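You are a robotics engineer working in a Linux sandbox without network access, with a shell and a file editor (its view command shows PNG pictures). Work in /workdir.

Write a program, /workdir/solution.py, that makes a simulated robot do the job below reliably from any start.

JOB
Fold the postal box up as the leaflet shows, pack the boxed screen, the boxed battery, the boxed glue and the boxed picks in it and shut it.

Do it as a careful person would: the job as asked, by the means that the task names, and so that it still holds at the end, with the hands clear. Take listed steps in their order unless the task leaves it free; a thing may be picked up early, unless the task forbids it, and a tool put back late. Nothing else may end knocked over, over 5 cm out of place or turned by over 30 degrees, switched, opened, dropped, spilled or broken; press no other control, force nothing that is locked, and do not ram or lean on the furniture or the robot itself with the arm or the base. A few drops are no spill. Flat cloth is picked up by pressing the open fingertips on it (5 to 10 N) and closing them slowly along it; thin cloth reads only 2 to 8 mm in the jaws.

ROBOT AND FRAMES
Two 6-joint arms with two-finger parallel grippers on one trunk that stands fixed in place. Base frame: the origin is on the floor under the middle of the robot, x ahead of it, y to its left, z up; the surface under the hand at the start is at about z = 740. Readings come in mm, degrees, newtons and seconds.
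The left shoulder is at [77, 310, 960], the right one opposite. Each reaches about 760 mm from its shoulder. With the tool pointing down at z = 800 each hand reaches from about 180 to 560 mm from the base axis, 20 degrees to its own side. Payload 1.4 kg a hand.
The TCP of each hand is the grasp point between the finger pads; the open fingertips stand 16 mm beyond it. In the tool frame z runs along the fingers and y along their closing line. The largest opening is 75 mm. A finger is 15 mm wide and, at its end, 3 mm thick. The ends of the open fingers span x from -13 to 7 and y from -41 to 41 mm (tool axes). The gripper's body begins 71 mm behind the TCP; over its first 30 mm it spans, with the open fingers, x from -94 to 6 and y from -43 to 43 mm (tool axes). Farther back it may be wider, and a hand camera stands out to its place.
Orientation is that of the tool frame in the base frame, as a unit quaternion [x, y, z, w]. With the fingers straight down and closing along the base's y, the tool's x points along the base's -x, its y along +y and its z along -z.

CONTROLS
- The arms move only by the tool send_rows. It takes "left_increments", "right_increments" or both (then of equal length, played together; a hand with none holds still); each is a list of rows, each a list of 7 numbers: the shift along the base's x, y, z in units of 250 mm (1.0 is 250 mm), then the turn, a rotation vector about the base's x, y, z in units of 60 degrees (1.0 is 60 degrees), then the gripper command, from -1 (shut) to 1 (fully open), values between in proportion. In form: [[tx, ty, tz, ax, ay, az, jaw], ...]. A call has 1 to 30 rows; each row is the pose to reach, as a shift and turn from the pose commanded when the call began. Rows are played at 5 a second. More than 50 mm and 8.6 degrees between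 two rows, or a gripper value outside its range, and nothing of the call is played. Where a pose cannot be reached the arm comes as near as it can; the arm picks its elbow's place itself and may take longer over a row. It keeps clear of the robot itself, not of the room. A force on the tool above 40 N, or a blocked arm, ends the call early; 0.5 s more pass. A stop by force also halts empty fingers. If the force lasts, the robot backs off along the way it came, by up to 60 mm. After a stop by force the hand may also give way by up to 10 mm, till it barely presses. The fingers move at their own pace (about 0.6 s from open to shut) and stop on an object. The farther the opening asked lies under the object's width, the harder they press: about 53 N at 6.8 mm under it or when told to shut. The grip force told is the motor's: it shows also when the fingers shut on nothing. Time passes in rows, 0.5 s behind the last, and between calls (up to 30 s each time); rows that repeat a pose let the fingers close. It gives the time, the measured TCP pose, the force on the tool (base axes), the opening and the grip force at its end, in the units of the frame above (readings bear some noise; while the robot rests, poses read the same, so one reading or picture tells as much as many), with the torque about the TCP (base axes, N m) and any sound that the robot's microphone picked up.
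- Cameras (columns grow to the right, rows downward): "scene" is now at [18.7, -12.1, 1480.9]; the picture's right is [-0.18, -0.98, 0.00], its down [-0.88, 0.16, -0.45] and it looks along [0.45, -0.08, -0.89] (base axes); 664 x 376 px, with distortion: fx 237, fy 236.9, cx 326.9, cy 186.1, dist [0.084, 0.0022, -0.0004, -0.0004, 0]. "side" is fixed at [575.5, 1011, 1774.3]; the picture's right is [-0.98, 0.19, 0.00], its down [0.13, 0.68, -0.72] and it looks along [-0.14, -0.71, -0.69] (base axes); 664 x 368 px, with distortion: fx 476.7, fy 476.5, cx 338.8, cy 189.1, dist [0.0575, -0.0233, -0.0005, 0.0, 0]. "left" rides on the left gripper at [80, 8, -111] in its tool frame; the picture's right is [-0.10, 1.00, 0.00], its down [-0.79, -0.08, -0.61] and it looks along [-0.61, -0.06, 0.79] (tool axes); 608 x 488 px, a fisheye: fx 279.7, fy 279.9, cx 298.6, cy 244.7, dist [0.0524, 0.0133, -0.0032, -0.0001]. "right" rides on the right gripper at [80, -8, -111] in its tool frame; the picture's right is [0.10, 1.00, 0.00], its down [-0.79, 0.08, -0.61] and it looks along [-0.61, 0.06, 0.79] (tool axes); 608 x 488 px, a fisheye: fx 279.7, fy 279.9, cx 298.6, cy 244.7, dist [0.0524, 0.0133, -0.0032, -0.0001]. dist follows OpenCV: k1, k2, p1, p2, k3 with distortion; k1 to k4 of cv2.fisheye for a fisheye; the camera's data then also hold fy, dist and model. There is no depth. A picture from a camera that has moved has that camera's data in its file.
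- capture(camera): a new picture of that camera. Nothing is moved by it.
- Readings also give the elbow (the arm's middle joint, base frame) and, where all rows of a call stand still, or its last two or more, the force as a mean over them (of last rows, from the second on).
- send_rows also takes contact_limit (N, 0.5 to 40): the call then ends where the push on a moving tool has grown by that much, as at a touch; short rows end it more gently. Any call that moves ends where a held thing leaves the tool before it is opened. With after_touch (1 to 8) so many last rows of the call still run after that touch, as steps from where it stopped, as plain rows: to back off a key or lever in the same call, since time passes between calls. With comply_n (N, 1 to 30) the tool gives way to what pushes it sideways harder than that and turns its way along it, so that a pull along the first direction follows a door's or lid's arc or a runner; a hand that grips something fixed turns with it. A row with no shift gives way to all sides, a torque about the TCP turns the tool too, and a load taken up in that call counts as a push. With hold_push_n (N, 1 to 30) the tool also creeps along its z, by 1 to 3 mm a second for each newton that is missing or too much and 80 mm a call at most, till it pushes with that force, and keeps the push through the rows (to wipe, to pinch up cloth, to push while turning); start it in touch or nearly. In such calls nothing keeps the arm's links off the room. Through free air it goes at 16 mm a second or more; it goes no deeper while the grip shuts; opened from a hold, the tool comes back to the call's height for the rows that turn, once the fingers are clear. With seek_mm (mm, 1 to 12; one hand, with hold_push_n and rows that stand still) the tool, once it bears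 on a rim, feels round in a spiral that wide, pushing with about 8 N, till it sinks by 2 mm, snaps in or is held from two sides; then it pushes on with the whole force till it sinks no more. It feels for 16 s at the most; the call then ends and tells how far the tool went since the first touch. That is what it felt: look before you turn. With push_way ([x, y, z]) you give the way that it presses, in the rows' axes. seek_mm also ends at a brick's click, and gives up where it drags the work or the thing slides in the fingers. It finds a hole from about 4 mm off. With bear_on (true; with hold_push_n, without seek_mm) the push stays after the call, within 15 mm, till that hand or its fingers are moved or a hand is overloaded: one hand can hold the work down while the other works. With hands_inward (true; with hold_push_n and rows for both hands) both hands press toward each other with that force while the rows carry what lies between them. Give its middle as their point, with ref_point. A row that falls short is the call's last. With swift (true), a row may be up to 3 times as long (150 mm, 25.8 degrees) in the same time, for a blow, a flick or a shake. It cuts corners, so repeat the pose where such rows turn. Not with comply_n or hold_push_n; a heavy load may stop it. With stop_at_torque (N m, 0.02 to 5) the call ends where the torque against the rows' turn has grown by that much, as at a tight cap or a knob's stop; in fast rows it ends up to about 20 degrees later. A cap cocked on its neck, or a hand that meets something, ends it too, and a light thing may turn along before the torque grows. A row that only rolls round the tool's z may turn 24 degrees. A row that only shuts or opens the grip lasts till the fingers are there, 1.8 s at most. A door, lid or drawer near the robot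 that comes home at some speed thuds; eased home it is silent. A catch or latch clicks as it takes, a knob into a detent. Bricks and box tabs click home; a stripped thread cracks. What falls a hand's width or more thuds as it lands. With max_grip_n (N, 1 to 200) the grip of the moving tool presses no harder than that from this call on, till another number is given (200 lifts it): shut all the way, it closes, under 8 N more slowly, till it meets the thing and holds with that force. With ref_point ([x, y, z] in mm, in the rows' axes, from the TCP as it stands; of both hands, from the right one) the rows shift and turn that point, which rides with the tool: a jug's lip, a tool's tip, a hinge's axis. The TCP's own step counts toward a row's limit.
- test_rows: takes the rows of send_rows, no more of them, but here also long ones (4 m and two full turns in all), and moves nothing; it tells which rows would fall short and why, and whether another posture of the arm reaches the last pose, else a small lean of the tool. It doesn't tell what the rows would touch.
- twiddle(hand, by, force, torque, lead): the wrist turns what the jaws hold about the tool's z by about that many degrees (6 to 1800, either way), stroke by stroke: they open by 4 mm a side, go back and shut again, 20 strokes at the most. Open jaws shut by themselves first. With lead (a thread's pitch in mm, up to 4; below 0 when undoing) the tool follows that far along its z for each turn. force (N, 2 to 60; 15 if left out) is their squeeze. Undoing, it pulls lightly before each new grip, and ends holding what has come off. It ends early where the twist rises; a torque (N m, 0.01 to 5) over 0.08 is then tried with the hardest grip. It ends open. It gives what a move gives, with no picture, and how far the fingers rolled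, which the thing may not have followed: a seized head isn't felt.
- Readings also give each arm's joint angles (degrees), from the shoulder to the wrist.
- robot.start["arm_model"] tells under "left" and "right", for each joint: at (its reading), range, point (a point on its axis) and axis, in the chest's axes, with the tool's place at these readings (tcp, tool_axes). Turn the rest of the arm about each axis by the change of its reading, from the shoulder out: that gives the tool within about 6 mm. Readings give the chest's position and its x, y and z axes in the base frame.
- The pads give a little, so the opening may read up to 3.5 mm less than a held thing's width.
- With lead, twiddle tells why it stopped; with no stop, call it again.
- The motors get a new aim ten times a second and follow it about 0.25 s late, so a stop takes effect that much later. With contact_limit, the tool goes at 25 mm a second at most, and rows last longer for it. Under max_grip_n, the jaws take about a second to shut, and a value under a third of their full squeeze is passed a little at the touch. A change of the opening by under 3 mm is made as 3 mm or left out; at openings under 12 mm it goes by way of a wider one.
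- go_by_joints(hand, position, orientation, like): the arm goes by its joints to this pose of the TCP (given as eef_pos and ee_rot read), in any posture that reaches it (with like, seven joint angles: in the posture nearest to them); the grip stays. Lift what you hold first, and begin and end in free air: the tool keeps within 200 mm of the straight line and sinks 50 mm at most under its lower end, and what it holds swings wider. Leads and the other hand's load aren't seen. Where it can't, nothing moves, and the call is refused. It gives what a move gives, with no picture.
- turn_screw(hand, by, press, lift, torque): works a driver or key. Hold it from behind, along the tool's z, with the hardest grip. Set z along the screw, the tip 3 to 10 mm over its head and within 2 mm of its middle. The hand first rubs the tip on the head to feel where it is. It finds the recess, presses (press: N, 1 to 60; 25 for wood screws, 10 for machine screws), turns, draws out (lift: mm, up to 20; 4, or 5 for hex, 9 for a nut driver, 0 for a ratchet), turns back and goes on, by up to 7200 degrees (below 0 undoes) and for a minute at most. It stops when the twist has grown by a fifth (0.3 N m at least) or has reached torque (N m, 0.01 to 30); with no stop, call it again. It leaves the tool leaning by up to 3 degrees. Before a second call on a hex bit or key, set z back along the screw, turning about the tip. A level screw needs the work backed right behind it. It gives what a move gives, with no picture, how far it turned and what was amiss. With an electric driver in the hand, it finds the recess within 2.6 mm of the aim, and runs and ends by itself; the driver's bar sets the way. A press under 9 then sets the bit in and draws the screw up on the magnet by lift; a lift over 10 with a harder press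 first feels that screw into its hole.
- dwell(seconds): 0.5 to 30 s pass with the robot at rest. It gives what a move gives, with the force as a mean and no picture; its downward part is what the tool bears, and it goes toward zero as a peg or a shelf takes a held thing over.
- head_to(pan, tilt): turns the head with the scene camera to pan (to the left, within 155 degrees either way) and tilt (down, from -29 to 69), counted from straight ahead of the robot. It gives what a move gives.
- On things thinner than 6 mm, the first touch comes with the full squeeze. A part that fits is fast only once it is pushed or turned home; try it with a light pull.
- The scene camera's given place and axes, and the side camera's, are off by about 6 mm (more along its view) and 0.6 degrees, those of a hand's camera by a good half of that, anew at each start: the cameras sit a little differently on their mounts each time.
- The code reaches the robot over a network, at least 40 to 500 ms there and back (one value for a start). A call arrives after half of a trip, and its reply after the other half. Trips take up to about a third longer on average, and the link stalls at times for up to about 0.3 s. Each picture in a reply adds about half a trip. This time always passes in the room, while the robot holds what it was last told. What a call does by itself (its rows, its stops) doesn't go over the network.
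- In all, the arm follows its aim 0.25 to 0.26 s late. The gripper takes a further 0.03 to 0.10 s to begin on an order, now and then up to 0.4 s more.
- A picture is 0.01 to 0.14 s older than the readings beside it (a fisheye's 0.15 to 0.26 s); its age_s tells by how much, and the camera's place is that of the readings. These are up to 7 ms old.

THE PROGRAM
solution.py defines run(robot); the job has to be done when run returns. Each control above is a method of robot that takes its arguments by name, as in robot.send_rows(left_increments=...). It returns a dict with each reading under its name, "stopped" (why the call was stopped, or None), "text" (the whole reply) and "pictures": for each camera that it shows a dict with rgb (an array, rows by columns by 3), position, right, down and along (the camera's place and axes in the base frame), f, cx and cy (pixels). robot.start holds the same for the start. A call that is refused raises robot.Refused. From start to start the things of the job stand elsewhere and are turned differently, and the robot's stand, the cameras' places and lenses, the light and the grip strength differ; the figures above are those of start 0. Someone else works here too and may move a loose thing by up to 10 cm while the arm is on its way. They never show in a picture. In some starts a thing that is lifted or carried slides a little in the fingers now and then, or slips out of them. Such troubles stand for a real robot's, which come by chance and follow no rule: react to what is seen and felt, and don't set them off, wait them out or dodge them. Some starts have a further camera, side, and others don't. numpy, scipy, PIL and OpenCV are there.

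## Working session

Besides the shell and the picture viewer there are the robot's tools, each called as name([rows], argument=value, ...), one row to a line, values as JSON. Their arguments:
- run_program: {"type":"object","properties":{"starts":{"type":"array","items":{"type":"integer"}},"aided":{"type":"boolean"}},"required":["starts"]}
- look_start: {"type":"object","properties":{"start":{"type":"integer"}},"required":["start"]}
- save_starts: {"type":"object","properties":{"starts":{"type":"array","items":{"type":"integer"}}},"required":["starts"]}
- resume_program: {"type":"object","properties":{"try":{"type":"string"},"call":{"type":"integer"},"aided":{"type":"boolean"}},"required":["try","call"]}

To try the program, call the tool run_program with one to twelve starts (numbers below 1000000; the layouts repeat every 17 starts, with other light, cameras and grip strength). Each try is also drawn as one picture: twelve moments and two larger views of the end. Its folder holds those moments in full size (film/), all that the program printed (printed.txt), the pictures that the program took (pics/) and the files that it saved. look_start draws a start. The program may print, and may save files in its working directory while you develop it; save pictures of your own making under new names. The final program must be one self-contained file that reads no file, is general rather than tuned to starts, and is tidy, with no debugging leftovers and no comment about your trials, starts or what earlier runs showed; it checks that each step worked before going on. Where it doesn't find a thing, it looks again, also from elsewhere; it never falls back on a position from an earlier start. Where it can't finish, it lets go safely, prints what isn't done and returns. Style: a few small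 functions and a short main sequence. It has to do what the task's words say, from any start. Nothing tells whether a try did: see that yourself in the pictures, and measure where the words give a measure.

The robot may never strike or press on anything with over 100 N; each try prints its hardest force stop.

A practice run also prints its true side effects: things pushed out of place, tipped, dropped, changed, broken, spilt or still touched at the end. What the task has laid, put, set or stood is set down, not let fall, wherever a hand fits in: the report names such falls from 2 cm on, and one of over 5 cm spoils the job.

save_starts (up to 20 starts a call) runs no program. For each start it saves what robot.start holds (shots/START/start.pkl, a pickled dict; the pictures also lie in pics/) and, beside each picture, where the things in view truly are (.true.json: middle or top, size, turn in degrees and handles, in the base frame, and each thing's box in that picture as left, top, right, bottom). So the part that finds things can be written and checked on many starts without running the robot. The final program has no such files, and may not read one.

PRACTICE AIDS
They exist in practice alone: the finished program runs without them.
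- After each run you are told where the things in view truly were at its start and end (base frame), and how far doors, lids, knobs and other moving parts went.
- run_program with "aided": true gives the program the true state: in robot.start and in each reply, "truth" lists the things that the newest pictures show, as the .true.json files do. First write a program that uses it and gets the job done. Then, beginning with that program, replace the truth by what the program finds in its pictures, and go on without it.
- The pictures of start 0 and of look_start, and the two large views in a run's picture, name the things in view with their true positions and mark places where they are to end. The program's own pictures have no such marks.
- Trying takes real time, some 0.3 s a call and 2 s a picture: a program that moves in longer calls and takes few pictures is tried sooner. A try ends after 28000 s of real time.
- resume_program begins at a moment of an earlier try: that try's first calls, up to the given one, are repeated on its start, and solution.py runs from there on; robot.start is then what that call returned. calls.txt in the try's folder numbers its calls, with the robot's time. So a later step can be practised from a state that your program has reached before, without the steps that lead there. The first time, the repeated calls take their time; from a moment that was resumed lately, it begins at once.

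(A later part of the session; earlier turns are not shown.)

run_program(starts=[18,19,21,22,23,24,25,26,28,30,31,32], aided=true)

```text
start 18: the program ran to its end; ended at 1345 s after 480 calls; force stops 0; side effects: none; picture: runs/064_start18/film.png
truly, at the start (base frame, mm): postal box middle [433.0, 34.0, 741.0], turned 155.0 degrees; boxed screen middle [429.0, 342.0, 749.0], turned -173.0 degrees; postal box inside top [433.0, 32.0, 743.0], turned 155.0 degrees; boxed battery middle [588.0, 369.0, 749.0], turned -173.0 degrees; boxed glue middle [526.0, -457.0, 750.0], turned 7.0 degrees; boxed picks middle [300.0, -359.0, 748.0], turned -13.0 degrees; postal box lid middle [346.0, -153.0, 741.0], turned to 0.0 degrees (shut 90.0, open 0.0); postal box right front ear middle [365.0, 184.0, 741.0], turned to -0.0 degrees (shut 90.0, open 0.0); postal box right side middle [319.0, 87.0, 741.0], turned to 0.0 degrees (shut 90.0, open 0.0); postal box lid flap middle [306.0, -240.0, 741.0], turned to 0.0 degrees (shut 90.0, open 0.0); postal box left lid wing middle [450.0, -205.0, 741.0], turned to 0.0 degrees (shut 90.0, open 0.0); postal box back wall middle [389.0, -62.0, 741.0], turned to -0.0 degrees (shut 90.0, open 0.0); postal box front wall middle [478.0, 130.0, 741.0], turned to -0.0 degrees (shut 90.0, open 0.0); postal box wall top middle [490.0, 155.0, 741.0], turned to -0.0 degrees (shut 90.0, open 0.0); postal box right lid wing middle [240.0, -107.0, 741.0], turned to 0.0 degrees (shut 90.0, open 0.0); postal box inner wall middle [501.0, 179.0, 741.0], turned to 0.0 degrees (shut 90.0, open 0.0)
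truly, at the end (base frame, mm): postal box middle [383.0, 37.0, 741.0], turned 176.0 degrees; boxed screen middle [402.0, -4.0, 752.0], turned -94.0 degrees; postal box inside top [383.0, 35.0, 743.0], turned 176.0 degrees; boxed battery middle [436.0, 59.0, 752.0], turned 85.0 degrees; boxed glue middle [314.0, 36.0, 753.0], turned -3.0 degrees; boxed picks middle [359.0, 68.0, 751.0], turned 176.0 degrees; postal box right front ear middle [316.0, 120.0, 766.0], turned to 89.6 degrees (shut 90.0, open 0.0); postal box wall top middle [388.0, 115.0, 789.0], turned to 94.7 degrees (shut 90.0, open 0.0); postal box front wall middle [388.0, 118.0, 766.0], turned to 89.4 degrees (shut 90.0, open 0.0)
truly, parts that move: postal box lid turns from 90 (shut) to 0 (open) degrees: 0 at the start, -0.8 to 95 on the way, 95 at the end; postal box right front ear turns from 90 (shut) to 0 (open) degrees: -0 at the start, -77.2 to 158.4 on the way, 89.6 at the end; postal box right side turns from 90 (shut) to 0 (open) degrees: 0 at the start, 0 to 161 on the way, 89.8 at the end; postal box lid flap turns from 90 (shut) to 0 (open) degrees: 0 at the start, 0 to 114.1 on the way, 84.6 at the end; postal box left lid wing turns from 90 (shut) to 0 (open) degrees: 0 at the start, 0 to 161.6 on the way, 87.8 at the end; postal box back wall turns from 90 (shut) to 0 (open) degrees: -0 at the start, -0.6 to 90.6 on the way, 87.5 at the end; postal box front wall turns from 90 (shut) to 0 (open) degrees: -0 at the start, -0.1 to 91.1 on the way, 89.4 at the end; postal box wall top turns from 90 (shut) to 0 (open) degrees: -0 at the start, -0 to 98.6 on the way, 94.7 at the end

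start 19: the program ran to its end; ended at 1348 s after 453 calls; force stops 0; side effects: none; picture: runs/064_start19/film.png
truly, at the start (base frame, mm): postal box middle [372.0, 58.0, 741.0], turned -169.0 degrees; boxed screen middle [305.0, 399.0, 749.0], turned 44.0 degrees; postal box inside top [373.0, 56.0, 743.0], turned -169.0 degrees; boxed battery middle [478.0, 397.0, 749.0], turned 138.0 degrees; boxed glue middle [504.0, -370.0, 750.0], turned 60.0 degrees; boxed picks middle [299.0, -331.0, 748.0], turned 87.0 degrees; postal box inner wall middle [342.0, 215.0, 741.0], turned to 0.0 degrees (shut 90.0, open 0.0); postal box wall top middle [347.0, 188.0, 741.0], turned to -0.0 degrees (shut 90.0, open 0.0); postal box front wall middle [352.0, 162.0, 741.0], turned to -0.0 degrees (shut 90.0, open 0.0); postal box right lid wing middle [298.0, -170.0, 741.0], turned to 0.0 degrees (shut 90.0, open 0.0); postal box right back ear middle [269.0, -69.0, 741.0], turned to 0.0 degrees (shut 90.0, open 0.0); postal box right front ear middle [229.0, 140.0, 741.0], turned to -0.0 degrees (shut 90.0, open 0.0); postal box lid middle [411.0, -145.0, 741.0], turned to 0.0 degrees (shut 90.0, open 0.0); postal box left front ear middle [475.0, 187.0, 741.0], turned to -0.0 degrees (shut 90.0, open 0.0); postal box back wall middle [392.0, -46.0, 741.0], turned to -0.0 degrees (shut 90.0, open 0.0); postal box lid flap middle [429.0, -239.0, 741.0], turned to 0.0 degrees (shut 90.0, open 0.0)
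truly, at the end (base frame, mm): postal box middle [393.0, 26.0, 741.0], turned 179.0 degrees; boxed screen middle [412.0, -14.0, 752.0], turned 89.0 degrees; postal box inside top [393.0, 24.0, 743.0], turned 179.0 degrees; boxed battery middle [443.0, 50.0, 752.0], turned 89.0 degrees; boxed glue middle [324.0, 22.0, 753.0], turned 179.0 degrees; boxed picks middle [370.0, 55.0, 751.0], turned 179.0 degrees; postal box right front ear middle [322.0, 105.0, 766.0], turned to 89.6 degrees (shut 90.0, open 0.0); postal box wall top middle [394.0, 105.0, 789.0], turned to 94.0 degrees (shut 90.0, open 0.0)
truly, parts that move: postal box inner wall turns from 90 (shut) to 0 (open) degrees: 0 at the start, -0.1 to 110.3 on the way, 85.2 at the end; postal box wall top turns from 90 (shut) to 0 (open) degrees: -0 at the start, -0 to 97.4 on the way, 94 at the end; postal box front wall turns from 90 (shut) to 0 (open) degrees: -0 at the start, -0.1 to 90.6 on the way, 89.4 at the end; postal box right lid wing turns from 90 (shut) to 0 (open) degrees: 0 at the start, 0 to 158.9 on the way, 87.8 at the end; postal box right back ear turns from 90 (shut) to 0 (open) degrees: 0 at the start, -77.8 to 158.7 on the way, 89.4 at the end; postal box right front ear turns from 90 (shut) to 0 (open) degrees: -0 at the start, -77.8 to 159.2 on the way, 89.6 at the end; postal box lid turns from 90 (shut) to 0 (open) degrees: 0 at the start, -0.8 to 95 on the way, 95 at the end; postal box left front ear turns from 90 (shut) to 0 (open) degrees: -0 at the start, -51.1 to 156.5 on the way, 89.6 at the end

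start 21: the program ran to its end; ended at 910 s after 336 calls; force stops 0; side effects: none; picture: runs/064_start21/film.png
truly, at the start (base frame, mm): postal box middle [442.0, 70.0, 741.0], turned 1.0 degrees; boxed screen middle [383.0, 589.0, 749.0], turned -129.0 degrees; postal box inside top [442.0, 72.0, 743.0], turned 1.0 degrees; boxed battery middle [559.0, 423.0, 749.0], turned 71.0 degrees; boxed glue middle [348.0, -207.0, 750.0], turned 172.0 degrees; boxed picks middle [528.0, -240.0, 748.0], turned -135.0 degrees; postal box left lid wing middle [322.0, 277.0, 741.0], turned to 0.0 degrees (shut 90.0, open 0.0); postal box left back ear middle [314.0, 172.0, 741.0], turned to 0.0 degrees (shut 90.0, open 0.0); postal box lid middle [438.0, 276.0, 741.0], turned to 0.0 degrees (shut 90.0, open 0.0); postal box back wall middle [440.0, 176.0, 741.0], turned to -0.0 degrees (shut 90.0, open 0.0); postal box left side middle [317.0, 67.0, 741.0], turned to 0.0 degrees (shut 90.0, open 0.0); postal box lid flap middle [435.0, 372.0, 741.0], turned to 0.0 degrees (shut 90.0, open 0.0); postal box right lid wing middle [553.0, 282.0, 741.0], turned to 0.0 degrees (shut 90.0, open 0.0); postal box right back ear middle [565.0, 178.0, 741.0], turned to 0.0 degrees (shut 90.0, open 0.0); postal box left front ear middle [319.0, -40.0, 741.0], turned to -0.0 degrees (shut 90.0, open 0.0); postal box right side middle [568.0, 73.0, 741.0], turned to 0.0 degrees (shut 90.0, open 0.0)
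truly, at the end (base frame, mm): postal box middle [383.0, -37.0, 741.0], turned -1.0 degrees; boxed screen middle [383.0, 589.0, 749.0], turned -129.0 degrees; postal box inside top [383.0, -36.0, 743.0], turned -1.0 degrees; boxed battery middle [559.0, 423.0, 749.0], turned 71.0 degrees; boxed glue middle [339.0, -353.0, 750.0], turned 90.0 degrees; boxed picks middle [318.0, -429.0, 748.0], turned -91.0 degrees; postal box wall top middle [381.0, -116.0, 789.0], turned to 94.6 degrees (shut 90.0, open 0.0); postal box lid flap middle [388.0, 252.0, 807.0], turned to 22.0 degrees (shut 90.0, open 0.0); postal box inner wall middle [381.0, -112.0, 765.0], turned to 84.5 degrees (shut 90.0, open 0.0); postal box front wall middle [381.0, -119.0, 766.0], turned to 89.4 degrees (shut 90.0, open 0.0); postal box left side middle [281.0, -35.0, 766.0], turned to 89.8 degrees (shut 90.0, open 0.0); postal box left front ear middle [309.0, -114.0, 766.0], turned to 89.6 degrees (shut 90.0, open 0.0); postal box left back ear middle [309.0, 45.0, 766.0], turned to 84.1 degrees (shut 90.0, open 0.0); postal box right front ear middle [453.0, -117.0, 766.0], turned to 89.6 degrees (shut 90.0, open 0.0); postal box right side middle [484.0, -39.0, 766.0], turned to 89.7 degrees (shut 90.0, open 0.0); postal box right back ear middle [459.0, 43.0, 766.0], turned to 81.0 degrees (shut 90.0, open 0.0)
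truly, parts that move: postal box left lid wing turns from 90 (shut) to 0 (open) degrees: 0 at the start, 0 to 0.1 on the way, 0.1 at the end; postal box left back ear turns from 90 (shut) to 0 (open) degrees: 0 at the start, -78.1 to 159.4 on the way, 84.1 at the end; postal box lid turns from 90 (shut) to 0 (open) degrees: 0 at the start, 0 to 26.3 on the way, 13.5 at the end; postal box back wall turns from 90 (shut) to 0 (open) degrees: -0 at the start, -0.5 to 28.7 on the way, 4.9 at the end; postal box left side turns from 90 (shut) to 0 (open) degrees: 0 at the start, 0 to 161.2 on the way, 89.8 at the end; postal box lid flap turns from 90 (shut) to 0 (open) degrees: 0 at the start, 0 to 50.8 on the way, 22 at the end; postal box right lid wing turns from 90 (shut) to 0 (open) degrees: 0 at the start, 0 to 0.1 on the way, 0.1 at the end; postal box right back ear turns from 90 (shut) to 0 (open) degrees: 0 at the start, -75.6 to 151.3 on the way, 81 at the end

start 22: the program ran to its end; ended at 1423 s after 467 calls; force stops 0; side effects: none; picture: runs/064_start22/film.png
truly, at the start (base frame, mm): postal box middle [404.0, 89.0, 741.0], turned 147.0 degrees; boxed screen middle [415.0, 417.0, 749.0], turned -104.0 degrees; postal box inside top [403.0, 87.0, 743.0], turned 147.0 degrees; boxed battery middle [586.0, 399.0, 749.0], turned -174.0 degrees; boxed glue middle [600.0, -415.0, 750.0], turned 67.0 degrees; boxed picks middle [363.0, -335.0, 748.0], turned -120.0 degrees; postal box lid middle [293.0, -85.0, 741.0], turned to -0.0 degrees (shut 90.0, open 0.0); postal box right side middle [298.0, 156.0, 741.0], turned to 0.0 degrees (shut 90.0, open 0.0); postal box right back ear middle [241.0, 68.0, 741.0], turned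 to 0.0 degrees (shut 90.0, open 0.0); postal box right lid wing middle [194.0, -25.0, 741.0], turned to 0.0 degrees (shut 90.0, open 0.0); postal box lid flap middle [241.0, -166.0, 741.0], turned to 0.0 degrees (shut 90.0, open 0.0); postal box back wall middle [347.0, 0.0, 741.0], turned to -0.0 degrees (shut 90.0, open 0.0); postal box right front ear middle [356.0, 247.0, 741.0], turned to -0.0 degrees (shut 90.0, open 0.0); postal box left lid wing middle [388.0, -150.0, 741.0], turned to 0.0 degrees (shut 90.0, open 0.0); postal box front wall middle [461.0, 178.0, 741.0], turned to -0.0 degrees (shut 90.0, open 0.0); postal box left back ear middle [453.0, -68.0, 741.0], turned to 0.0 degrees (shut 90.0, open 0.0)
truly, at the end (base frame, mm): postal box middle [385.0, 36.0, 741.0], turned -180.0 degrees; boxed screen middle [408.0, -5.0, 752.0], turned -90.0 degrees; postal box inside top [385.0, 34.0, 743.0], turned -180.0 degrees; boxed battery middle [435.0, 61.0, 752.0], turned -88.0 degrees; boxed glue middle [316.0, 36.0, 753.0], turned -178.0 degrees; boxed picks middle [359.0, 64.0, 751.0], turned 1.0 degrees; postal box right front ear middle [312.0, 114.0, 766.0], turned to 89.6 degrees (shut 90.0, open 0.0); postal box wall top middle [384.0, 114.0, 789.0], turned to 94.0 degrees (shut 90.0, open 0.0); postal box front wall middle [384.0, 118.0, 766.0], turned to 89.4 degrees (shut 90.0, open 0.0)
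truly, parts that move: postal box lid turns from 90 (shut) to 0 (open) degrees: -0 at the start, -0.8 to 95 on the way, 94.9 at the end; postal box right side turns from 90 (shut) to 0 (open) degrees: 0 at the start, 0 to 161.5 on the way, 89.8 at the end; postal box right back ear turns from 90 (shut) to 0 (open) degrees: 0 at the start, -78.9 to 159.2 on the way, 89.4 at the end; postal box right lid wing turns from 90 (shut) to 0 (open) degrees: 0 at the start, 0 to 162.5 on the way, 87.8 at the end; postal box lid flap turns from 90 (shut) to 0 (open) degrees: 0 at the start, 0 to 113.7 on the way, 84.6 at the end; postal box back wall turns from 90 (shut) to 0 (open) degrees: -0 at the start, -0 to 90.5 on the way, 87.5 at the end; postal box right front ear turns from 90 (shut) to 0 (open) degrees: -0 at the start, -78.9 to 159 on the way, 89.6 at the end; postal box left lid wing turns from 90 (shut) to 0 (open) degrees: 0 at the start, 0 to 157.6 on the way, 87.8 at the end

start 23: the program ran to its end; ended at 1096 s after 371 calls; force stops 0; side effects: none; picture: runs/064_start23/film.png
truly, at the start (base frame, mm): postal box middle [397.0, -106.0, 741.0], turned 23.0 degrees; boxed screen middle [341.0, 384.0, 749.0], turned -171.0 degrees; postal box inside top [396.0, -105.0, 743.0], turned 23.0 degrees; boxed battery middle [573.0, 420.0, 749.0], turned 26.0 degrees; boxed glue middle [325.0, -366.0, 750.0], turned 112.0 degrees; boxed picks middle [583.0, -312.0, 748.0], turned -54.0 degrees; postal box left side middle [281.0, -156.0, 741.0], turned to 0.0 degrees (shut 90.0, open 0.0); postal box left back ear middle [240.0, -60.0, 741.0], turned to 0.0 degrees (shut 90.0, open 0.0); postal box left front ear middle [324.0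, -255.0, 741.0], turned to -0.0 degrees (shut 90.0, open 0.0); postal box back wall middle [355.0, -9.0, 741.0], turned to -0.0 degrees (shut 90.0, open 0.0); postal box front wall middle [439.0, -203.0, 741.0], turned to -0.0 degrees (shut 90.0, open 0.0); postal box wall top middle [450.0, -228.0, 741.0], turned to -0.0 degrees (shut 90.0, open 0.0); postal box inner wall middle [460.0, -253.0, 741.0], turned to -0.0 degrees (shut 90.0, open 0.0); postal box left lid wing middle [207.0, 40.0, 741.0], turned to 0.0 degrees (shut 90.0, open 0.0); postal box lid middle [314.0, 83.0, 741.0], turned to -0.0 degrees (shut 90.0, open 0.0); postal box right side middle [512.0, -56.0, 741.0], turned to 0.0 degrees (shut 90.0, open 0.0)
truly, at the end (base frame, mm): postal box middle [399.0, -36.0, 741.0], turned 1.0 degrees; boxed screen middle [380.0, 445.0, 749.0], turned 89.0 degrees; postal box inside top [399.0, -34.0, 743.0], turned 1.0 degrees; boxed battery middle [573.0, 420.0, 749.0], turned 26.0 degrees; boxed glue middle [325.0, -366.0, 750.0], turned 112.0 degrees; boxed picks middle [583.0, -312.0, 748.0], turned -54.0 degrees; postal box lid flap middle [396.0, 263.0, 774.0], turned to 22.1 degrees (shut 90.0, open 0.0); postal box lid middle [397.0, 170.0, 756.0], turned to 0.3 degrees (shut 90.0, open 0.0); postal box right lid wing middle [496.0, 172.0, 774.0], turned to 84.7 degrees (shut 90.0, open 0.0); postal box left lid wing middle [293.0, 170.0, 773.0], turned to 66.5 degrees (shut 90.0, open 0.0); postal box back wall middle [398.0, 70.0, 744.0], turned to 6.3 degrees (shut 90.0, open 0.0); postal box left back ear middle [323.0, 45.0, 766.0], turned to 83.9 degrees (shut 90.0, open 0.0); postal box right back ear middle [473.0, 47.0, 766.0], turned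 to 82.4 degrees (shut 90.0, open 0.0); postal box wall top middle [400.0, -114.0, 790.0], turned to 90.3 degrees (shut 90.0, open 0.0); postal box front wall middle [400.0, -118.0, 766.0], turned to 89.4 degrees (shut 90.0, open 0.0); postal box inner wall middle [400.0, -110.0, 766.0], turned to 88.8 degrees (shut 90.0, open 0.0)
truly, parts that move: postal box left side turns from 90 (shut) to 0 (open) degrees: 0 at the start, 0 to 161.3 on the way, 89.2 at the end; postal box left back ear turns from 90 (shut) to 0 (open) degrees: 0 at the start, -78.2 to 158.9 on the way, 83.9 at the end; postal box left front ear turns from 90 (shut) to 0 (open) degrees: -0 at the start, -78.3 to 159.2 on the way, 89.6 at the end; postal box back wall turns from 90 (shut) to 0 (open) degrees: -0 at the start, -0.4 to 90 on the way, 6.3 at the end; postal box front wall turns from 90 (shut) to 0 (open) degrees: -0 at the start, -0.1 to 91.4 on the way, 89.4 at the end; postal box wall top turns from 90 (shut) to 0 (open) degrees: -0 at the start, -0 to 97.6 on the way, 90.3 at the end; postal box inner wall turns from 90 (shut) to 0 (open) degrees: -0 at the start, -0.1 to 110.9 on the way, 88.8 at the end; postal box left lid wing turns from 90 (shut) to 0 (open) degrees: 0 at the start, 0 to 158.4 on the way, 66.5 at the end

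start 24: the program ran to its end; ended at 1067 s after 378 calls; force stops 0; side effects: none; picture: runs/064_start24/film.png
truly, at the start (base frame, mm): postal box middle [439.0, 46.0, 741.0], turned -12.0 degrees; boxed screen middle [311.0, 444.0, 749.0], turned 41.0 degrees; postal box inside top [440.0, 48.0, 743.0], turned -12.0 degrees; boxed battery middle [504.0, 445.0, 749.0], turned 22.0 degrees; boxed glue middle [333.0, -360.0, 750.0], turned -1.0 degrees; boxed picks middle [406.0, -428.0, 748.0], turned -60.0 degrees; postal box left front ear middle [294.0, -34.0, 741.0], turned to -0.0 degrees (shut 90.0, open 0.0); postal box inner wall middle [407.0, -111.0, 741.0], turned to 0.0 degrees (shut 90.0, open 0.0); postal box wall top middle [412.0, -84.0, 741.0], turned to -0.0 degrees (shut 90.0, open 0.0); postal box left back ear middle [338.0, 175.0, 741.0], turned to 0.0 degrees (shut 90.0, open 0.0); postal box front wall middle [418.0, -58.0, 741.0], turned to -0.0 degrees (shut 90.0, open 0.0); postal box left lid wing middle [369.0, 274.0, 741.0], turned to 0.0 degrees (shut 90.0, open 0.0); postal box back wall middle [461.0, 149.0, 741.0], turned to -0.0 degrees (shut 90.0, open 0.0); postal box left side middle [316.0, 72.0, 741.0], turned to 0.0 degrees (shut 90.0, open 0.0); postal box lid middle [481.0, 248.0, 741.0], turned to 0.0 degrees (shut 90.0, open 0.0); postal box right front ear middle [540.0, -85.0, 741.0], turned to -0.0 degrees (shut 90.0, open 0.0)
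truly, at the end (base frame, mm): postal box middle [388.0, -35.0, 741.0], turned -1.0 degrees; boxed screen middle [359.0, 451.0, 749.0], turned 90.0 degrees; postal box inside top [388.0, -33.0, 743.0], turned -1.0 degrees; boxed battery middle [504.0, 445.0, 749.0], turned 22.0 degrees; boxed glue middle [344.0, -347.0, 750.0], turned 90.0 degrees; boxed picks middle [406.0, -428.0, 748.0], turned -60.0 degrees; postal box lid middle [393.0, 171.0, 755.0], turned to -0.4 degrees (shut 90.0, open 0.0); postal box lid flap middle [395.0, 265.0, 772.0], turned to 18.9 degrees (shut 90.0, open 0.0); postal box right lid wing middle [491.0, 169.0, 774.0], turned to 86.4 degrees (shut 90.0, open 0.0); postal box left lid wing middle [288.0, 175.0, 773.0], turned to 66.6 degrees (shut 90.0, open 0.0); postal box back wall middle [390.0, 71.0, 744.0], turned to 6.6 degrees (shut 90.0, open 0.0); postal box right back ear middle [464.0, 45.0, 766.0], turned to 83.5 degrees (shut 90.0, open 0.0); postal box left back ear middle [315.0, 48.0, 766.0], turned to 83.9 degrees (shut 90.0, open 0.0); postal box wall top middle [386.0, -113.0, 789.0], turned to 94.7 degrees (shut 90.0, open 0.0); postal box front wall middle [386.0, -116.0, 766.0], turned to 89.4 degrees (shut 90.0, open 0.0); postal box inner wall middle [386.0, -109.0, 765.0], turned to 84.4 degrees (shut 90.0, open 0.0)
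truly, parts that move: postal box left front ear turns from 90 (shut) to 0 (open) degrees: -0 at the start, -78.1 to 158.9 on the way, 89.6 at the end; postal box inner wall turns from 90 (shut) to 0 (open) degrees: 0 at the start, -0.1 to 110.1 on the way, 84.4 at the end; postal box wall top turns from 90 (shut) to 0 (open) degrees: -0 at the start, -0 to 97.8 on the way, 94.7 at the end; postal box left back ear turns from 90 (shut) to 0 (open) degrees: 0 at the start, -78 to 159.3 on the way, 83.9 at the end; postal box front wall turns from 90 (shut) to 0 (open) degrees: -0 at the start, -0.9 to 90.9 on the way, 89.4 at the end; postal box left lid wing turns from 90 (shut) to 0 (open) degrees: 0 at the start, 0 to 158.7 on the way, 66.6 at the end; postal box back wall turns from 90 (shut) to 0 (open) degrees: -0 at the start, -0.6 to 90.5 on the way, 6.6 at the end; postal box left side turns from 90 (shut) to 0 (open) degrees: 0 at the start, 0 to 161.1 on the way, 89.8 at the end

start 25: the program ran to its end; ended at 108 s after 54 calls; force stops 0; side effects: none; picture: runs/064_start25/film.png
truly, at the start (base frame, mm): postal box middle [386.0, 2.0, 741.0], turned -158.0 degrees; boxed screen middle [303.0, 285.0, 749.0], turned 141.0 degrees; postal box inside top [387.0, 1.0, 743.0], turned -158.0 degrees; boxed battery middle [633.0, 222.0, 749.0], turned 81.0 degrees; boxed glue middle [445.0, -384.0, 750.0], turned 85.0 degrees; boxed picks middle [565.0, -393.0, 748.0], turned -169.0 degrees; postal box front wall middle [346.0, 100.0, 741.0], turned to -0.0 degrees (shut 90.0, open 0.0); postal box wall top middle [336.0, 126.0, 741.0], turned to -0.0 degrees (shut 90.0, open 0.0); postal box right back ear middle [309.0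, -142.0, 741.0], turned to 0.0 degrees (shut 90.0, open 0.0); postal box inner wall middle [326.0, 150.0, 741.0], turned to 0.0 degrees (shut 90.0, open 0.0); postal box right lid wing middle [358.0, -235.0, 741.0], turned to 0.0 degrees (shut 90.0, open 0.0); postal box right front ear middle [229.0, 55.0, 741.0], turned to -0.0 degrees (shut 90.0, open 0.0); postal box back wall middle [426.0, -96.0, 741.0], turned to -0.0 degrees (shut 90.0, open 0.0); postal box lid middle [464.0, -189.0, 741.0], turned to 0.0 degrees (shut 90.0, open 0.0); postal box right side middle [270.0, -45.0, 741.0], turned to 0.0 degrees (shut 90.0, open 0.0); postal box left front ear middle [462.0, 149.0, 741.0], turned to -0.0 degrees (shut 90.0, open 0.0)
truly, at the end (base frame, mm): postal box middle [386.0, 2.0, 741.0], turned -158.0 degrees; boxed screen middle [303.0, 285.0, 749.0], turned 141.0 degrees; postal box inside top [387.0, 1.0, 743.0], turned -158.0 degrees; boxed battery middle [633.0, 222.0, 749.0], turned 81.0 degrees; boxed glue middle [445.0, -384.0, 750.0], turned 85.0 degrees; boxed picks middle [565.0, -393.0, 748.0], turned -169.0 degrees; postal box front wall middle [346.0, 100.0, 741.0], turned to -0.0 degrees (shut 90.0, open 0.0); postal box left side middle [503.0, 49.0, 741.0], turned to 0.0 degrees (shut 90.0, open 0.0); postal box wall top middle [336.0, 126.0, 741.0], turned to -0.0 degrees (shut 90.0, open 0.0); postal box back wall middle [426.0, -96.0, 741.0], turned to -0.0 degrees (shut 90.0, open 0.0); postal box left front ear middle [462.0, 149.0, 741.0], turned to -0.0 degrees (shut 90.0, open 0.0); postal box inner wall middle [326.0, 150.0, 741.0], turned to 0.0 degrees (shut 90.0, open 0.0); postal box right side middle [270.0, -45.0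, 741.0], turned to 0.0 degrees (shut 90.0, open 0.0); postal box right lid wing middle [358.0, -235.0, 741.0], turned to 0.0 degrees (shut 90.0, open 0.0); postal box lid flap middle [500.0, -278.0, 741.0], turned to 0.0 degrees (shut 90.0, open 0.0); postal box left back ear middle [542.0, -48.0, 741.0], turned to 0.0 degrees (shut 90.0, open 0.0)
truly, parts that move: postal box front wall turns from 90 (shut) to 0 (open) degrees: -0 at the start, -0 to -0 on the way, -0 at the end; postal box wall top turns from 90 (shut) to 0 (open) degrees: -0 at the start, -0 to -0 on the way, -0 at the end; postal box right back ear turns from 90 (shut) to 0 (open) degrees: 0 at the start, 0 to 0 on the way, 0 at the end; postal box inner wall turns from 90 (shut) to 0 (open) degrees: 0 at the start, 0 to 0 on the way, 0 at the end; postal box right lid wing turns from 90 (shut) to 0 (open) degrees: 0 at the start, 0 to 0 on the way, 0 at the end; postal box right front ear turns from 90 (shut) to 0 (open) degrees: -0 at the start, -0 to -0 on the way, -0 at the end; postal box back wall turns from 90 (shut) to 0 (open) degrees: -0 at the start, -0 to -0 on the way, -0 at the end; postal box lid turns from 90 (shut) to 0 (open) degrees: 0 at the start, 0 to 0 on the way, 0 at the end

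start 26: the program ran to its end; ended at 1335 s after 478 calls; force stops 0; side effects: none; picture: runs/064_start26/film.png
truly, at the start (base frame, mm): postal box middle [461.0, 23.0, 741.0], turned -1.0 degrees; boxed screen middle [655.0, 452.0, 749.0], turned -89.0 degrees; postal box inside top [461.0, 24.0, 743.0], turned -1.0 degrees; boxed battery middle [692.0, 341.0, 749.0], turned 148.0 degrees; boxed glue middle [408.0, -342.0, 750.0], turned -176.0 degrees; boxed picks middle [537.0, -264.0, 748.0], turned 23.0 degrees; postal box left front ear middle [335.0, -84.0, 741.0], turned to -0.0 degrees (shut 90.0, open 0.0); postal box inner wall middle [460.0, -137.0, 741.0], turned to -0.0 degrees (shut 90.0, open 0.0); postal box wall top middle [460.0, -111.0, 741.0], turned to -0.0 degrees (shut 90.0, open 0.0); postal box left lid wing middle [348.0, 233.0, 741.0], turned to 0.0 degrees (shut 90.0, open 0.0); postal box front wall middle [460.0, -83.0, 741.0], turned to -0.0 degrees (shut 90.0, open 0.0); postal box left back ear middle [337.0, 129.0, 741.0], turned to 0.0 degrees (shut 90.0, open 0.0); postal box lid middle [463.0, 229.0, 741.0], turned to 0.0 degrees (shut 90.0, open 0.0); postal box left side middle [335.0, 24.0, 741.0], turned to 0.0 degrees (shut 90.0, open 0.0); postal box back wall middle [462.0, 128.0, 741.0], turned to -0.0 degrees (shut 90.0, open 0.0); postal box lid flap middle [464.0, 325.0, 741.0], turned to 0.0 degrees (shut 90.0, open 0.0)
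truly, at the end (base frame, mm): postal box middle [387.0, -26.0, 741.0], turned 0.0 degrees; boxed screen middle [407.0, 11.0, 752.0], turned -89.0 degrees; postal box inside top [387.0, -24.0, 743.0], turned 0.0 degrees; boxed battery middle [442.0, -54.0, 752.0], turned 90.0 degrees; boxed glue middle [319.0, -19.0, 753.0], turned -1.0 degrees; boxed picks middle [363.0, -55.0, 751.0], turned 0.0 degrees; postal box left front ear middle [315.0, -105.0, 766.0], turned to 89.6 degrees (shut 90.0, open 0.0); postal box wall top middle [387.0, -104.0, 789.0], turned to 94.4 degrees (shut 90.0, open 0.0); postal box front wall middle [387.0, -108.0, 766.0], turned to 89.4 degrees (shut 90.0, open 0.0)
truly, parts that move: postal box left front ear turns from 90 (shut) to 0 (open) degrees: -0 at the start, -78.9 to 158.4 on the way, 89.6 at the end; postal box inner wall turns from 90 (shut) to 0 (open) degrees: -0 at the start, -0.1 to 109.9 on the way, 84.8 at the end; postal box wall top turns from 90 (shut) to 0 (open) degrees: -0 at the start, -0 to 97.7 on the way, 94.4 at the end; postal box left lid wing turns from 90 (shut) to 0 (open) degrees: 0 at the start, 0 to 160.3 on the way, 87.8 at the end; postal box front wall turns from 90 (shut) to 0 (open) degrees: -0 at the start, -0.4 to 90.6 on the way, 89.4 at the end; postal box left back ear turns from 90 (shut) to 0 (open) degrees: 0 at the start, -78.9 to 0 on the way, -43 at the end; postal box lid turns from 90 (shut) to 0 (open) degrees: 0 at the start, -0.1 to 95 on the way, 95 at the end; postal box left side turns from 90 (shut) to 0 (open) degrees: 0 at the start, -0.1 to 161.8 on the way, 89.8 at the end

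start 28: the program ran to its end; ended at 910 s after 344 calls; force stops 0; side effects: none; picture: runs/064_start28/film.png
truly, at the start (base frame, mm): postal box middle [404.0, -71.0, 741.0], turned -24.0 degrees; boxed screen middle [380.0, 339.0, 749.0], turned -115.0 degrees; postal box inside top [404.0, -69.0, 743.0], turned -24.0 degrees; boxed battery middle [609.0, 298.0, 749.0], turned -52.0 degrees; boxed glue middle [354.0, -412.0, 750.0], turned 57.0 degrees; boxed picks middle [437.0, -308.0, 748.0], turned -134.0 degrees; postal box left front ear middle [245.0, -118.0, 741.0], turned to -0.0 degrees (shut 90.0, open 0.0); postal box front wall middle [361.0, -168.0, 741.0], turned to -0.0 degrees (shut 90.0, open 0.0); postal box wall top middle [349.0, -193.0, 741.0], turned to -0.0 degrees (shut 90.0, open 0.0); postal box inner wall middle [338.0, -217.0, 741.0], turned to -0.0 degrees (shut 90.0, open 0.0); postal box left back ear middle [332.0, 76.0, 741.0], turned to 0.0 degrees (shut 90.0, open 0.0); postal box left side middle [289.0, -20.0, 741.0], turned to 0.0 degrees (shut 90.0, open 0.0); postal box left lid wing middle [384.0, 167.0, 741.0], turned to 0.0 degrees (shut 90.0, open 0.0); postal box right front ear middle [475.0, -220.0, 741.0], turned to -0.0 degrees (shut 90.0, open 0.0); postal box back wall middle [447.0, 26.0, 741.0], turned to -0.0 degrees (shut 90.0, open 0.0); postal box right side middle [519.0, -122.0, 741.0], turned to 0.0 degrees (shut 90.0, open 0.0)
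truly, at the end (base frame, mm): postal box middle [392.0, -25.0, 741.0], turned -1.0 degrees; boxed screen middle [362.0, 447.0, 749.0], turned -90.0 degrees; postal box inside top [392.0, -24.0, 743.0], turned -1.0 degrees; boxed battery middle [490.0, 448.0, 749.0], turned -89.0 degrees; boxed glue middle [354.0, -412.0, 750.0], turned 57.0 degrees; boxed picks middle [330.0, -496.0, 748.0], turned -90.0 degrees; postal box wall top middle [391.0, -104.0, 789.0], turned to 91.4 degrees (shut 90.0, open 0.0); postal box lid flap middle [395.0, 263.0, 809.0], turned to 21.7 degrees (shut 90.0, open 0.0); postal box inner wall middle [391.0, -100.0, 766.0], turned to 87.8 degrees (shut 90.0, open 0.0); postal box front wall middle [391.0, -107.0, 766.0], turned to 89.4 degrees (shut 90.0, open 0.0); postal box left side middle [290.0, -24.0, 766.0], turned to 89.3 degrees (shut 90.0, open 0.0); postal box left front ear middle [319.0, -103.0, 766.0], turned to 89.6 degrees (shut 90.0, open 0.0); postal box left back ear middle [318.0, 57.0, 766.0], turned to 83.6 degrees (shut 90.0, open 0.0); postal box right side middle [494.0, -27.0, 766.0], turned to 89.3 degrees (shut 90.0, open 0.0); postal box right front ear middle [464.0, -105.0, 766.0], turned to 89.6 degrees (shut 90.0, open 0.0); postal box right back ear middle [468.0, 56.0, 766.0], turned to 81.6 degrees (shut 90.0, open 0.0)
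truly, parts that move: postal box left front ear turns from 90 (shut) to 0 (open) degrees: -0 at the start, -75.8 to 158.7 on the way, 89.6 at the end; postal box front wall turns from 90 (shut) to 0 (open) degrees: -0 at the start, -0.1 to 90.5 on the way, 89.4 at the end; postal box wall top turns from 90 (shut) to 0 (open) degrees: -0 at the start, -0 to 98.1 on the way, 91.4 at the end; postal box inner wall turns from 90 (shut) to 0 (open) degrees: -0 at the start, -0.2 to 110.4 on the way, 87.8 at the end; postal box left back ear turns from 90 (shut) to 0 (open) degrees: 0 at the start, -75.8 to 158.9 on the way, 83.6 at the end; postal box left side turns from 90 (shut) to 0 (open) degrees: 0 at the start, 0 to 160.7 on the way, 89.3 at the end; postal box left lid wing turns from 90 (shut) to 0 (open) degrees: 0 at the start, 0 to 0.1 on the way, 0.1 at the end; postal box right front ear turns from 90 (shut) to 0 (open) degrees: -0 at the start, -74.6 to 154.2 on the way, 89.6 at the end

start 30: the program ran to its end; ended at 1264 s after 430 calls; force stops 0; side effects: none; picture: runs/064_start30/film.png
truly, at the start (base frame, mm): postal box middle [371.0, -100.0, 741.0], turned -4.0 degrees; boxed screen middle [508.0, 310.0, 749.0], turned 66.0 degrees; postal box inside top [371.0, -98.0, 743.0], turned -4.0 degrees; boxed battery middle [505.0, 430.0, 749.0], turned -153.0 degrees; boxed glue middle [364.0, -390.0, 750.0], turned -23.0 degrees; boxed picks middle [544.0, -405.0, 748.0], turned -1.0 degrees; postal box left lid wing middle [270.0, 117.0, 741.0], turned to 0.0 degrees (shut 90.0, open 0.0); postal box lid middle [385.0, 106.0, 741.0], turned to 0.0 degrees (shut 90.0, open 0.0); postal box back wall middle [378.0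, 6.0, 741.0], turned to -0.0 degrees (shut 90.0, open 0.0); postal box left back ear middle [253.0, 14.0, 741.0], turned to 0.0 degrees (shut 90.0, open 0.0); postal box lid flap middle [391.0, 202.0, 741.0], turned to 0.0 degrees (shut 90.0, open 0.0); postal box left front ear middle [239.0, -199.0, 741.0], turned to -0.0 degrees (shut 90.0, open 0.0); postal box left side middle [246.0, -91.0, 741.0], turned to 0.0 degrees (shut 90.0, open 0.0); postal box front wall middle [364.0, -205.0, 741.0], turned to -0.0 degrees (shut 90.0, open 0.0); postal box right lid wing middle [500.0, 102.0, 741.0], turned to 0.0 degrees (shut 90.0, open 0.0); postal box wall top middle [362.0, -233.0, 741.0], turned to -0.0 degrees (shut 90.0, open 0.0)
truly, at the end (base frame, mm): postal box middle [384.0, -34.0, 741.0], turned 0.0 degrees; boxed screen middle [359.0, 450.0, 749.0], turned 90.0 degrees; postal box inside top [384.0, -32.0, 743.0], turned 0.0 degrees; boxed battery middle [505.0, 430.0, 749.0], turned -153.0 degrees; boxed glue middle [364.0, -390.0, 750.0], turned -23.0 degrees; boxed picks middle [544.0, -405.0, 748.0], turned -1.0 degrees; postal box lid middle [385.0, 172.0, 749.0], turned to 3.3 degrees (shut 90.0, open 0.0); postal box lid flap middle [386.0, 266.0, 764.0], turned to 21.6 degrees (shut 90.0, open 0.0); postal box right lid wing middle [484.0, 173.0, 768.0], turned to 86.2 degrees (shut 90.0, open 0.0); postal box left lid wing middle [281.0, 174.0, 766.0], turned to 67.0 degrees (shut 90.0, open 0.0); postal box back wall middle [385.0, 72.0, 742.0], turned to 1.5 degrees (shut 90.0, open 0.0); postal box right back ear middle [459.0, 48.0, 766.0], turned to 81.9 degrees (shut 90.0, open 0.0); postal box left back ear middle [310.0, 48.0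, 766.0], turned to 83.9 degrees (shut 90.0, open 0.0); postal box wall top middle [384.0, -112.0, 789.0], turned to 94.8 degrees (shut 90.0, open 0.0); postal box front wall middle [384.0, -116.0, 766.0], turned to 89.4 degrees (shut 90.0, open 0.0); postal box inner wall middle [384.0, -108.0, 765.0], turned to 84.3 degrees (shut 90.0, open 0.0)
truly, parts that move: postal box left lid wing turns from 90 (shut) to 0 (open) degrees: 0 at the start, 0 to 158.9 on the way, 67 at the end; postal box lid turns from 90 (shut) to 0 (open) degrees: 0 at the start, -0.1 to 9 on the way, 3.3 at the end; postal box back wall turns from 90 (shut) to 0 (open) degrees: -0 at the start, -0.5 to 82.9 on the way, 1.5 at the end; postal box left back ear turns from 90 (shut) to 0 (open) degrees: 0 at the start, -78.9 to 159.1 on the way, 83.9 at the end; postal box lid flap turns from 90 (shut) to 0 (open) degrees: 0 at the start, 0 to 47.3 on the way, 21.6 at the end; postal box left front ear turns from 90 (shut) to 0 (open) degrees: -0 at the start, -78.9 to 158.3 on the way, 89.6 at the end; postal box left side turns from 90 (shut) to 0 (open) degrees: 0 at the start, 0 to 162 on the way, 89.8 at the end; postal box front wall turns from 90 (shut) to 0 (open) degrees: -0 at the start, -0.4 to 90.4 on the way, 89.4 at the end

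start 31: the program ran to its end; ended at 1072 s after 376 calls; force stops 0; side effects: none; picture: runs/064_start31/film.png
truly, at the start (base frame, mm): postal box middle [385.0, -125.0, 741.0], turned 20.0 degrees; boxed screen middle [443.0, 267.0, 749.0], turned -70.0 degrees; postal box inside top [384.0, -123.0, 743.0], turned 20.0 degrees; boxed battery middle [579.0, 438.0, 749.0], turned -129.0 degrees; boxed glue middle [402.0, -437.0, 750.0], turned 103.0 degrees; boxed picks middle [285.0, -359.0, 748.0], turned -2.0 degrees; postal box lid middle [316.0, 69.0, 741.0], turned to 0.0 degrees (shut 90.0, open 0.0); postal box lid flap middle [283.0, 160.0, 741.0], turned to 0.0 degrees (shut 90.0, open 0.0); postal box right lid wing middle [423.0, 111.0, 741.0], turned to 0.0 degrees (shut 90.0, open 0.0); postal box back wall middle [350.0, -25.0, 741.0], turned to -0.0 degrees (shut 90.0, open 0.0); postal box left lid wing middle [206.0, 34.0, 741.0], turned to 0.0 degrees (shut 90.0, open 0.0); postal box right back ear middle [468.0, 16.0, 741.0], turned to 0.0 degrees (shut 90.0, open 0.0); postal box left front ear middle [303.0, -268.0, 741.0], turned to -0.0 degrees (shut 90.0, open 0.0); postal box front wall middle [421.0, -225.0, 741.0], turned to -0.0 degrees (shut 90.0, open 0.0); postal box left back ear middle [232.0, -68.0, 741.0], turned to 0.0 degrees (shut 90.0, open 0.0); postal box wall top middle [430.0, -250.0, 741.0], turned to -0.0 degrees (shut 90.0, open 0.0)
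truly, at the end (base frame, mm): postal box middle [402.0, -32.0, 741.0], turned 1.0 degrees; boxed screen middle [372.0, 448.0, 749.0], turned -90.0 degrees; postal box inside top [402.0, -30.0, 743.0], turned 1.0 degrees; boxed battery middle [579.0, 438.0, 749.0], turned -129.0 degrees; boxed glue middle [402.0, -437.0, 750.0], turned 103.0 degrees; boxed picks middle [285.0, -359.0, 748.0], turned -2.0 degrees; postal box lid flap middle [395.0, 265.0, 783.0], turned to 20.9 degrees (shut 90.0, open 0.0); postal box lid middle [397.0, 173.0, 760.0], turned to 3.8 degrees (shut 90.0, open 0.0); postal box right lid wing middle [492.0, 175.0, 778.0], turned to 94.9 degrees (shut 90.0, open 0.0); postal box left lid wing middle [293.0, 170.0, 777.0], turned to 67.5 degrees (shut 90.0, open 0.0); postal box back wall middle [399.0, 74.0, 744.0], turned to 6.0 degrees (shut 90.0, open 0.0); postal box left back ear middle [325.0, 47.0, 766.0], turned to 83.6 degrees (shut 90.0, open 0.0); postal box right back ear middle [475.0, 51.0, 766.0], turned to 83.1 degrees (shut 90.0, open 0.0); postal box wall top middle [403.0, -111.0, 789.0], turned to 93.8 degrees (shut 90.0, open 0.0); postal box front wall middle [403.0, -114.0, 766.0], turned to 89.4 degrees (shut 90.0, open 0.0); postal box inner wall middle [403.0, -107.0, 765.0], turned to 85.3 degrees (shut 90.0, open 0.0)
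truly, parts that move: postal box lid turns from 90 (shut) to 0 (open) degrees: 0 at the start, 0 to 8.4 on the way, 3.8 at the end; postal box lid flap turns from 90 (shut) to 0 (open) degrees: 0 at the start, 0 to 46.8 on the way, 20.9 at the end; postal box right lid wing turns from 90 (shut) to 0 (open) degrees: 0 at the start, 0 to 172 on the way, 94.9 at the end; postal box back wall turns from 90 (shut) to 0 (open) degrees: -0 at the start, -0.3 to 83.2 on the way, 6 at the end; postal box left lid wing turns from 90 (shut) to 0 (open) degrees: 0 at the start, 0 to 160.7 on the way, 67.5 at the end; postal box right back ear turns from 90 (shut) to 0 (open) degrees: 0 at the start, -56.1 to 157.4 on the way, 83.1 at the end; postal box left front ear turns from 90 (shut) to 0 (open) degrees: -0 at the start, -78.3 to 158.7 on the way, 89.6 at the end; postal box front wall turns from 90 (shut) to 0 (open) degrees: -0 at the start, -0.1 to 90.9 on the way, 89.4 at the end

start 32: the program ran to its end; ended at 269 s after 126 calls; force stops 0; side effects: none; picture: runs/064_start32/film.png
truly, at the start (base frame, mm): postal box middle [455.0, -5.0, 741.0], turned 16.0 degrees; boxed screen middle [448.0, 527.0, 749.0], turned 141.0 degrees; postal box inside top [454.0, -4.0, 743.0], turned 16.0 degrees; boxed battery middle [600.0, 364.0, 749.0], turned 153.0 degrees; boxed glue middle [408.0, -443.0, 750.0], turned 59.0 degrees; boxed picks middle [564.0, -243.0, 748.0], turned 77.0 degrees; postal box left side middle [334.0, -39.0, 741.0], turned to 0.0 degrees (shut 90.0, open 0.0); postal box left front ear middle [363.0, -143.0, 741.0], turned to -0.0 degrees (shut 90.0, open 0.0); postal box left back ear middle [306.0, 62.0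, 741.0], turned to 0.0 degrees (shut 90.0, open 0.0); postal box left lid wing middle [287.0, 165.0, 741.0], turned to 0.0 degrees (shut 90.0, open 0.0); postal box front wall middle [483.0, -107.0, 741.0], turned to -0.0 degrees (shut 90.0, open 0.0); postal box wall top middle [491.0, -133.0, 741.0], turned to -0.0 degrees (shut 90.0, open 0.0); postal box inner wall middle [498.0, -159.0, 741.0], turned to -0.0 degrees (shut 90.0, open 0.0); postal box lid middle [399.0, 193.0, 741.0], turned to -0.0 degrees (shut 90.0, open 0.0); postal box back wall middle [426.0, 97.0, 741.0], turned to -0.0 degrees (shut 90.0, open 0.0); postal box lid flap middle [373.0, 286.0, 741.0], turned to 0.0 degrees (shut 90.0, open 0.0)
truly, at the end (base frame, mm): postal box middle [397.0, -25.0, 742.0], turned 2.0 degrees; boxed screen middle [448.0, 527.0, 749.0], turned 141.0 degrees; postal box inside top [397.0, -24.0, 743.0], turned 2.0 degrees; boxed battery middle [600.0, 364.0, 749.0], turned 153.0 degrees; boxed glue middle [408.0, -443.0, 750.0], turned 59.0 degrees; boxed picks middle [330.0, -358.0, 748.0], turned 90.0 degrees; postal box lid flap middle [386.0, 277.0, 742.0], turned to 0.0 degrees (shut 90.0, open 0.0); postal box lid middle [390.0, 181.0, 741.0], turned to -0.0 degrees (shut 90.0, open 0.0); postal box front wall middle [401.0, -131.0, 742.0], turned to 0.0 degrees (shut 90.0, open 0.0); postal box wall top middle [402.0, -158.0, 742.0], turned to -0.0 degrees (shut 90.0, open 0.0); postal box left lid wing middle [274.0, 180.0, 742.0], turned to 0.0 degrees (shut 90.0, open 0.0); postal box right lid wing middle [505.0, 188.0, 742.0], turned to 0.0 degrees (shut 90.0, open 0.0); postal box inner wall middle [403.0, -185.0, 742.0], turned to -0.0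 degrees (shut 90.0, open 0.0); postal box left front ear middle [276.0, -137.0, 742.0], turned to 0.0 degrees (shut 90.0, open 0.0); postal box left side middle [272.0, -30.0, 742.0], turned to 0.0 degrees (shut 90.0, open 0.0); postal box back wall middle [393.0, 80.0, 742.0], turned to 0.0 degrees (shut 90.0, open 0.0)
truly, parts that move: postal box left side turns from 90 (shut) to 0 (open) degrees: 0 at the start, 0 to 0 on the way, 0 at the end; postal box left front ear turns from 90 (shut) to 0 (open) degrees: -0 at the start, -0 to -0 on the way, 0 at the end; postal box left back ear turns from 90 (shut) to 0 (open) degrees: 0 at the start, 0 to 0 on the way, 0 at the end; postal box left lid wing turns from 90 (shut) to 0 (open) degrees: 0 at the start, 0 to 0 on the way, 0 at the end; postal box front wall turns from 90 (shut) to 0 (open) degrees: -0 at the start, -0 to -0 on the way, 0 at the end; postal box wall top turns from 90 (shut) to 0 (open) degrees: -0 at the start, -0 to -0 on the way, -0 at the end; postal box inner wall turns from 90 (shut) to 0 (open) degrees: -0 at the start, -0 to -0 on the way, -0 at the end; postal box lid turns from 90 (shut) to 0 (open) degrees: -0 at the start, -0 to -0 on the way, -0 at the end
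```

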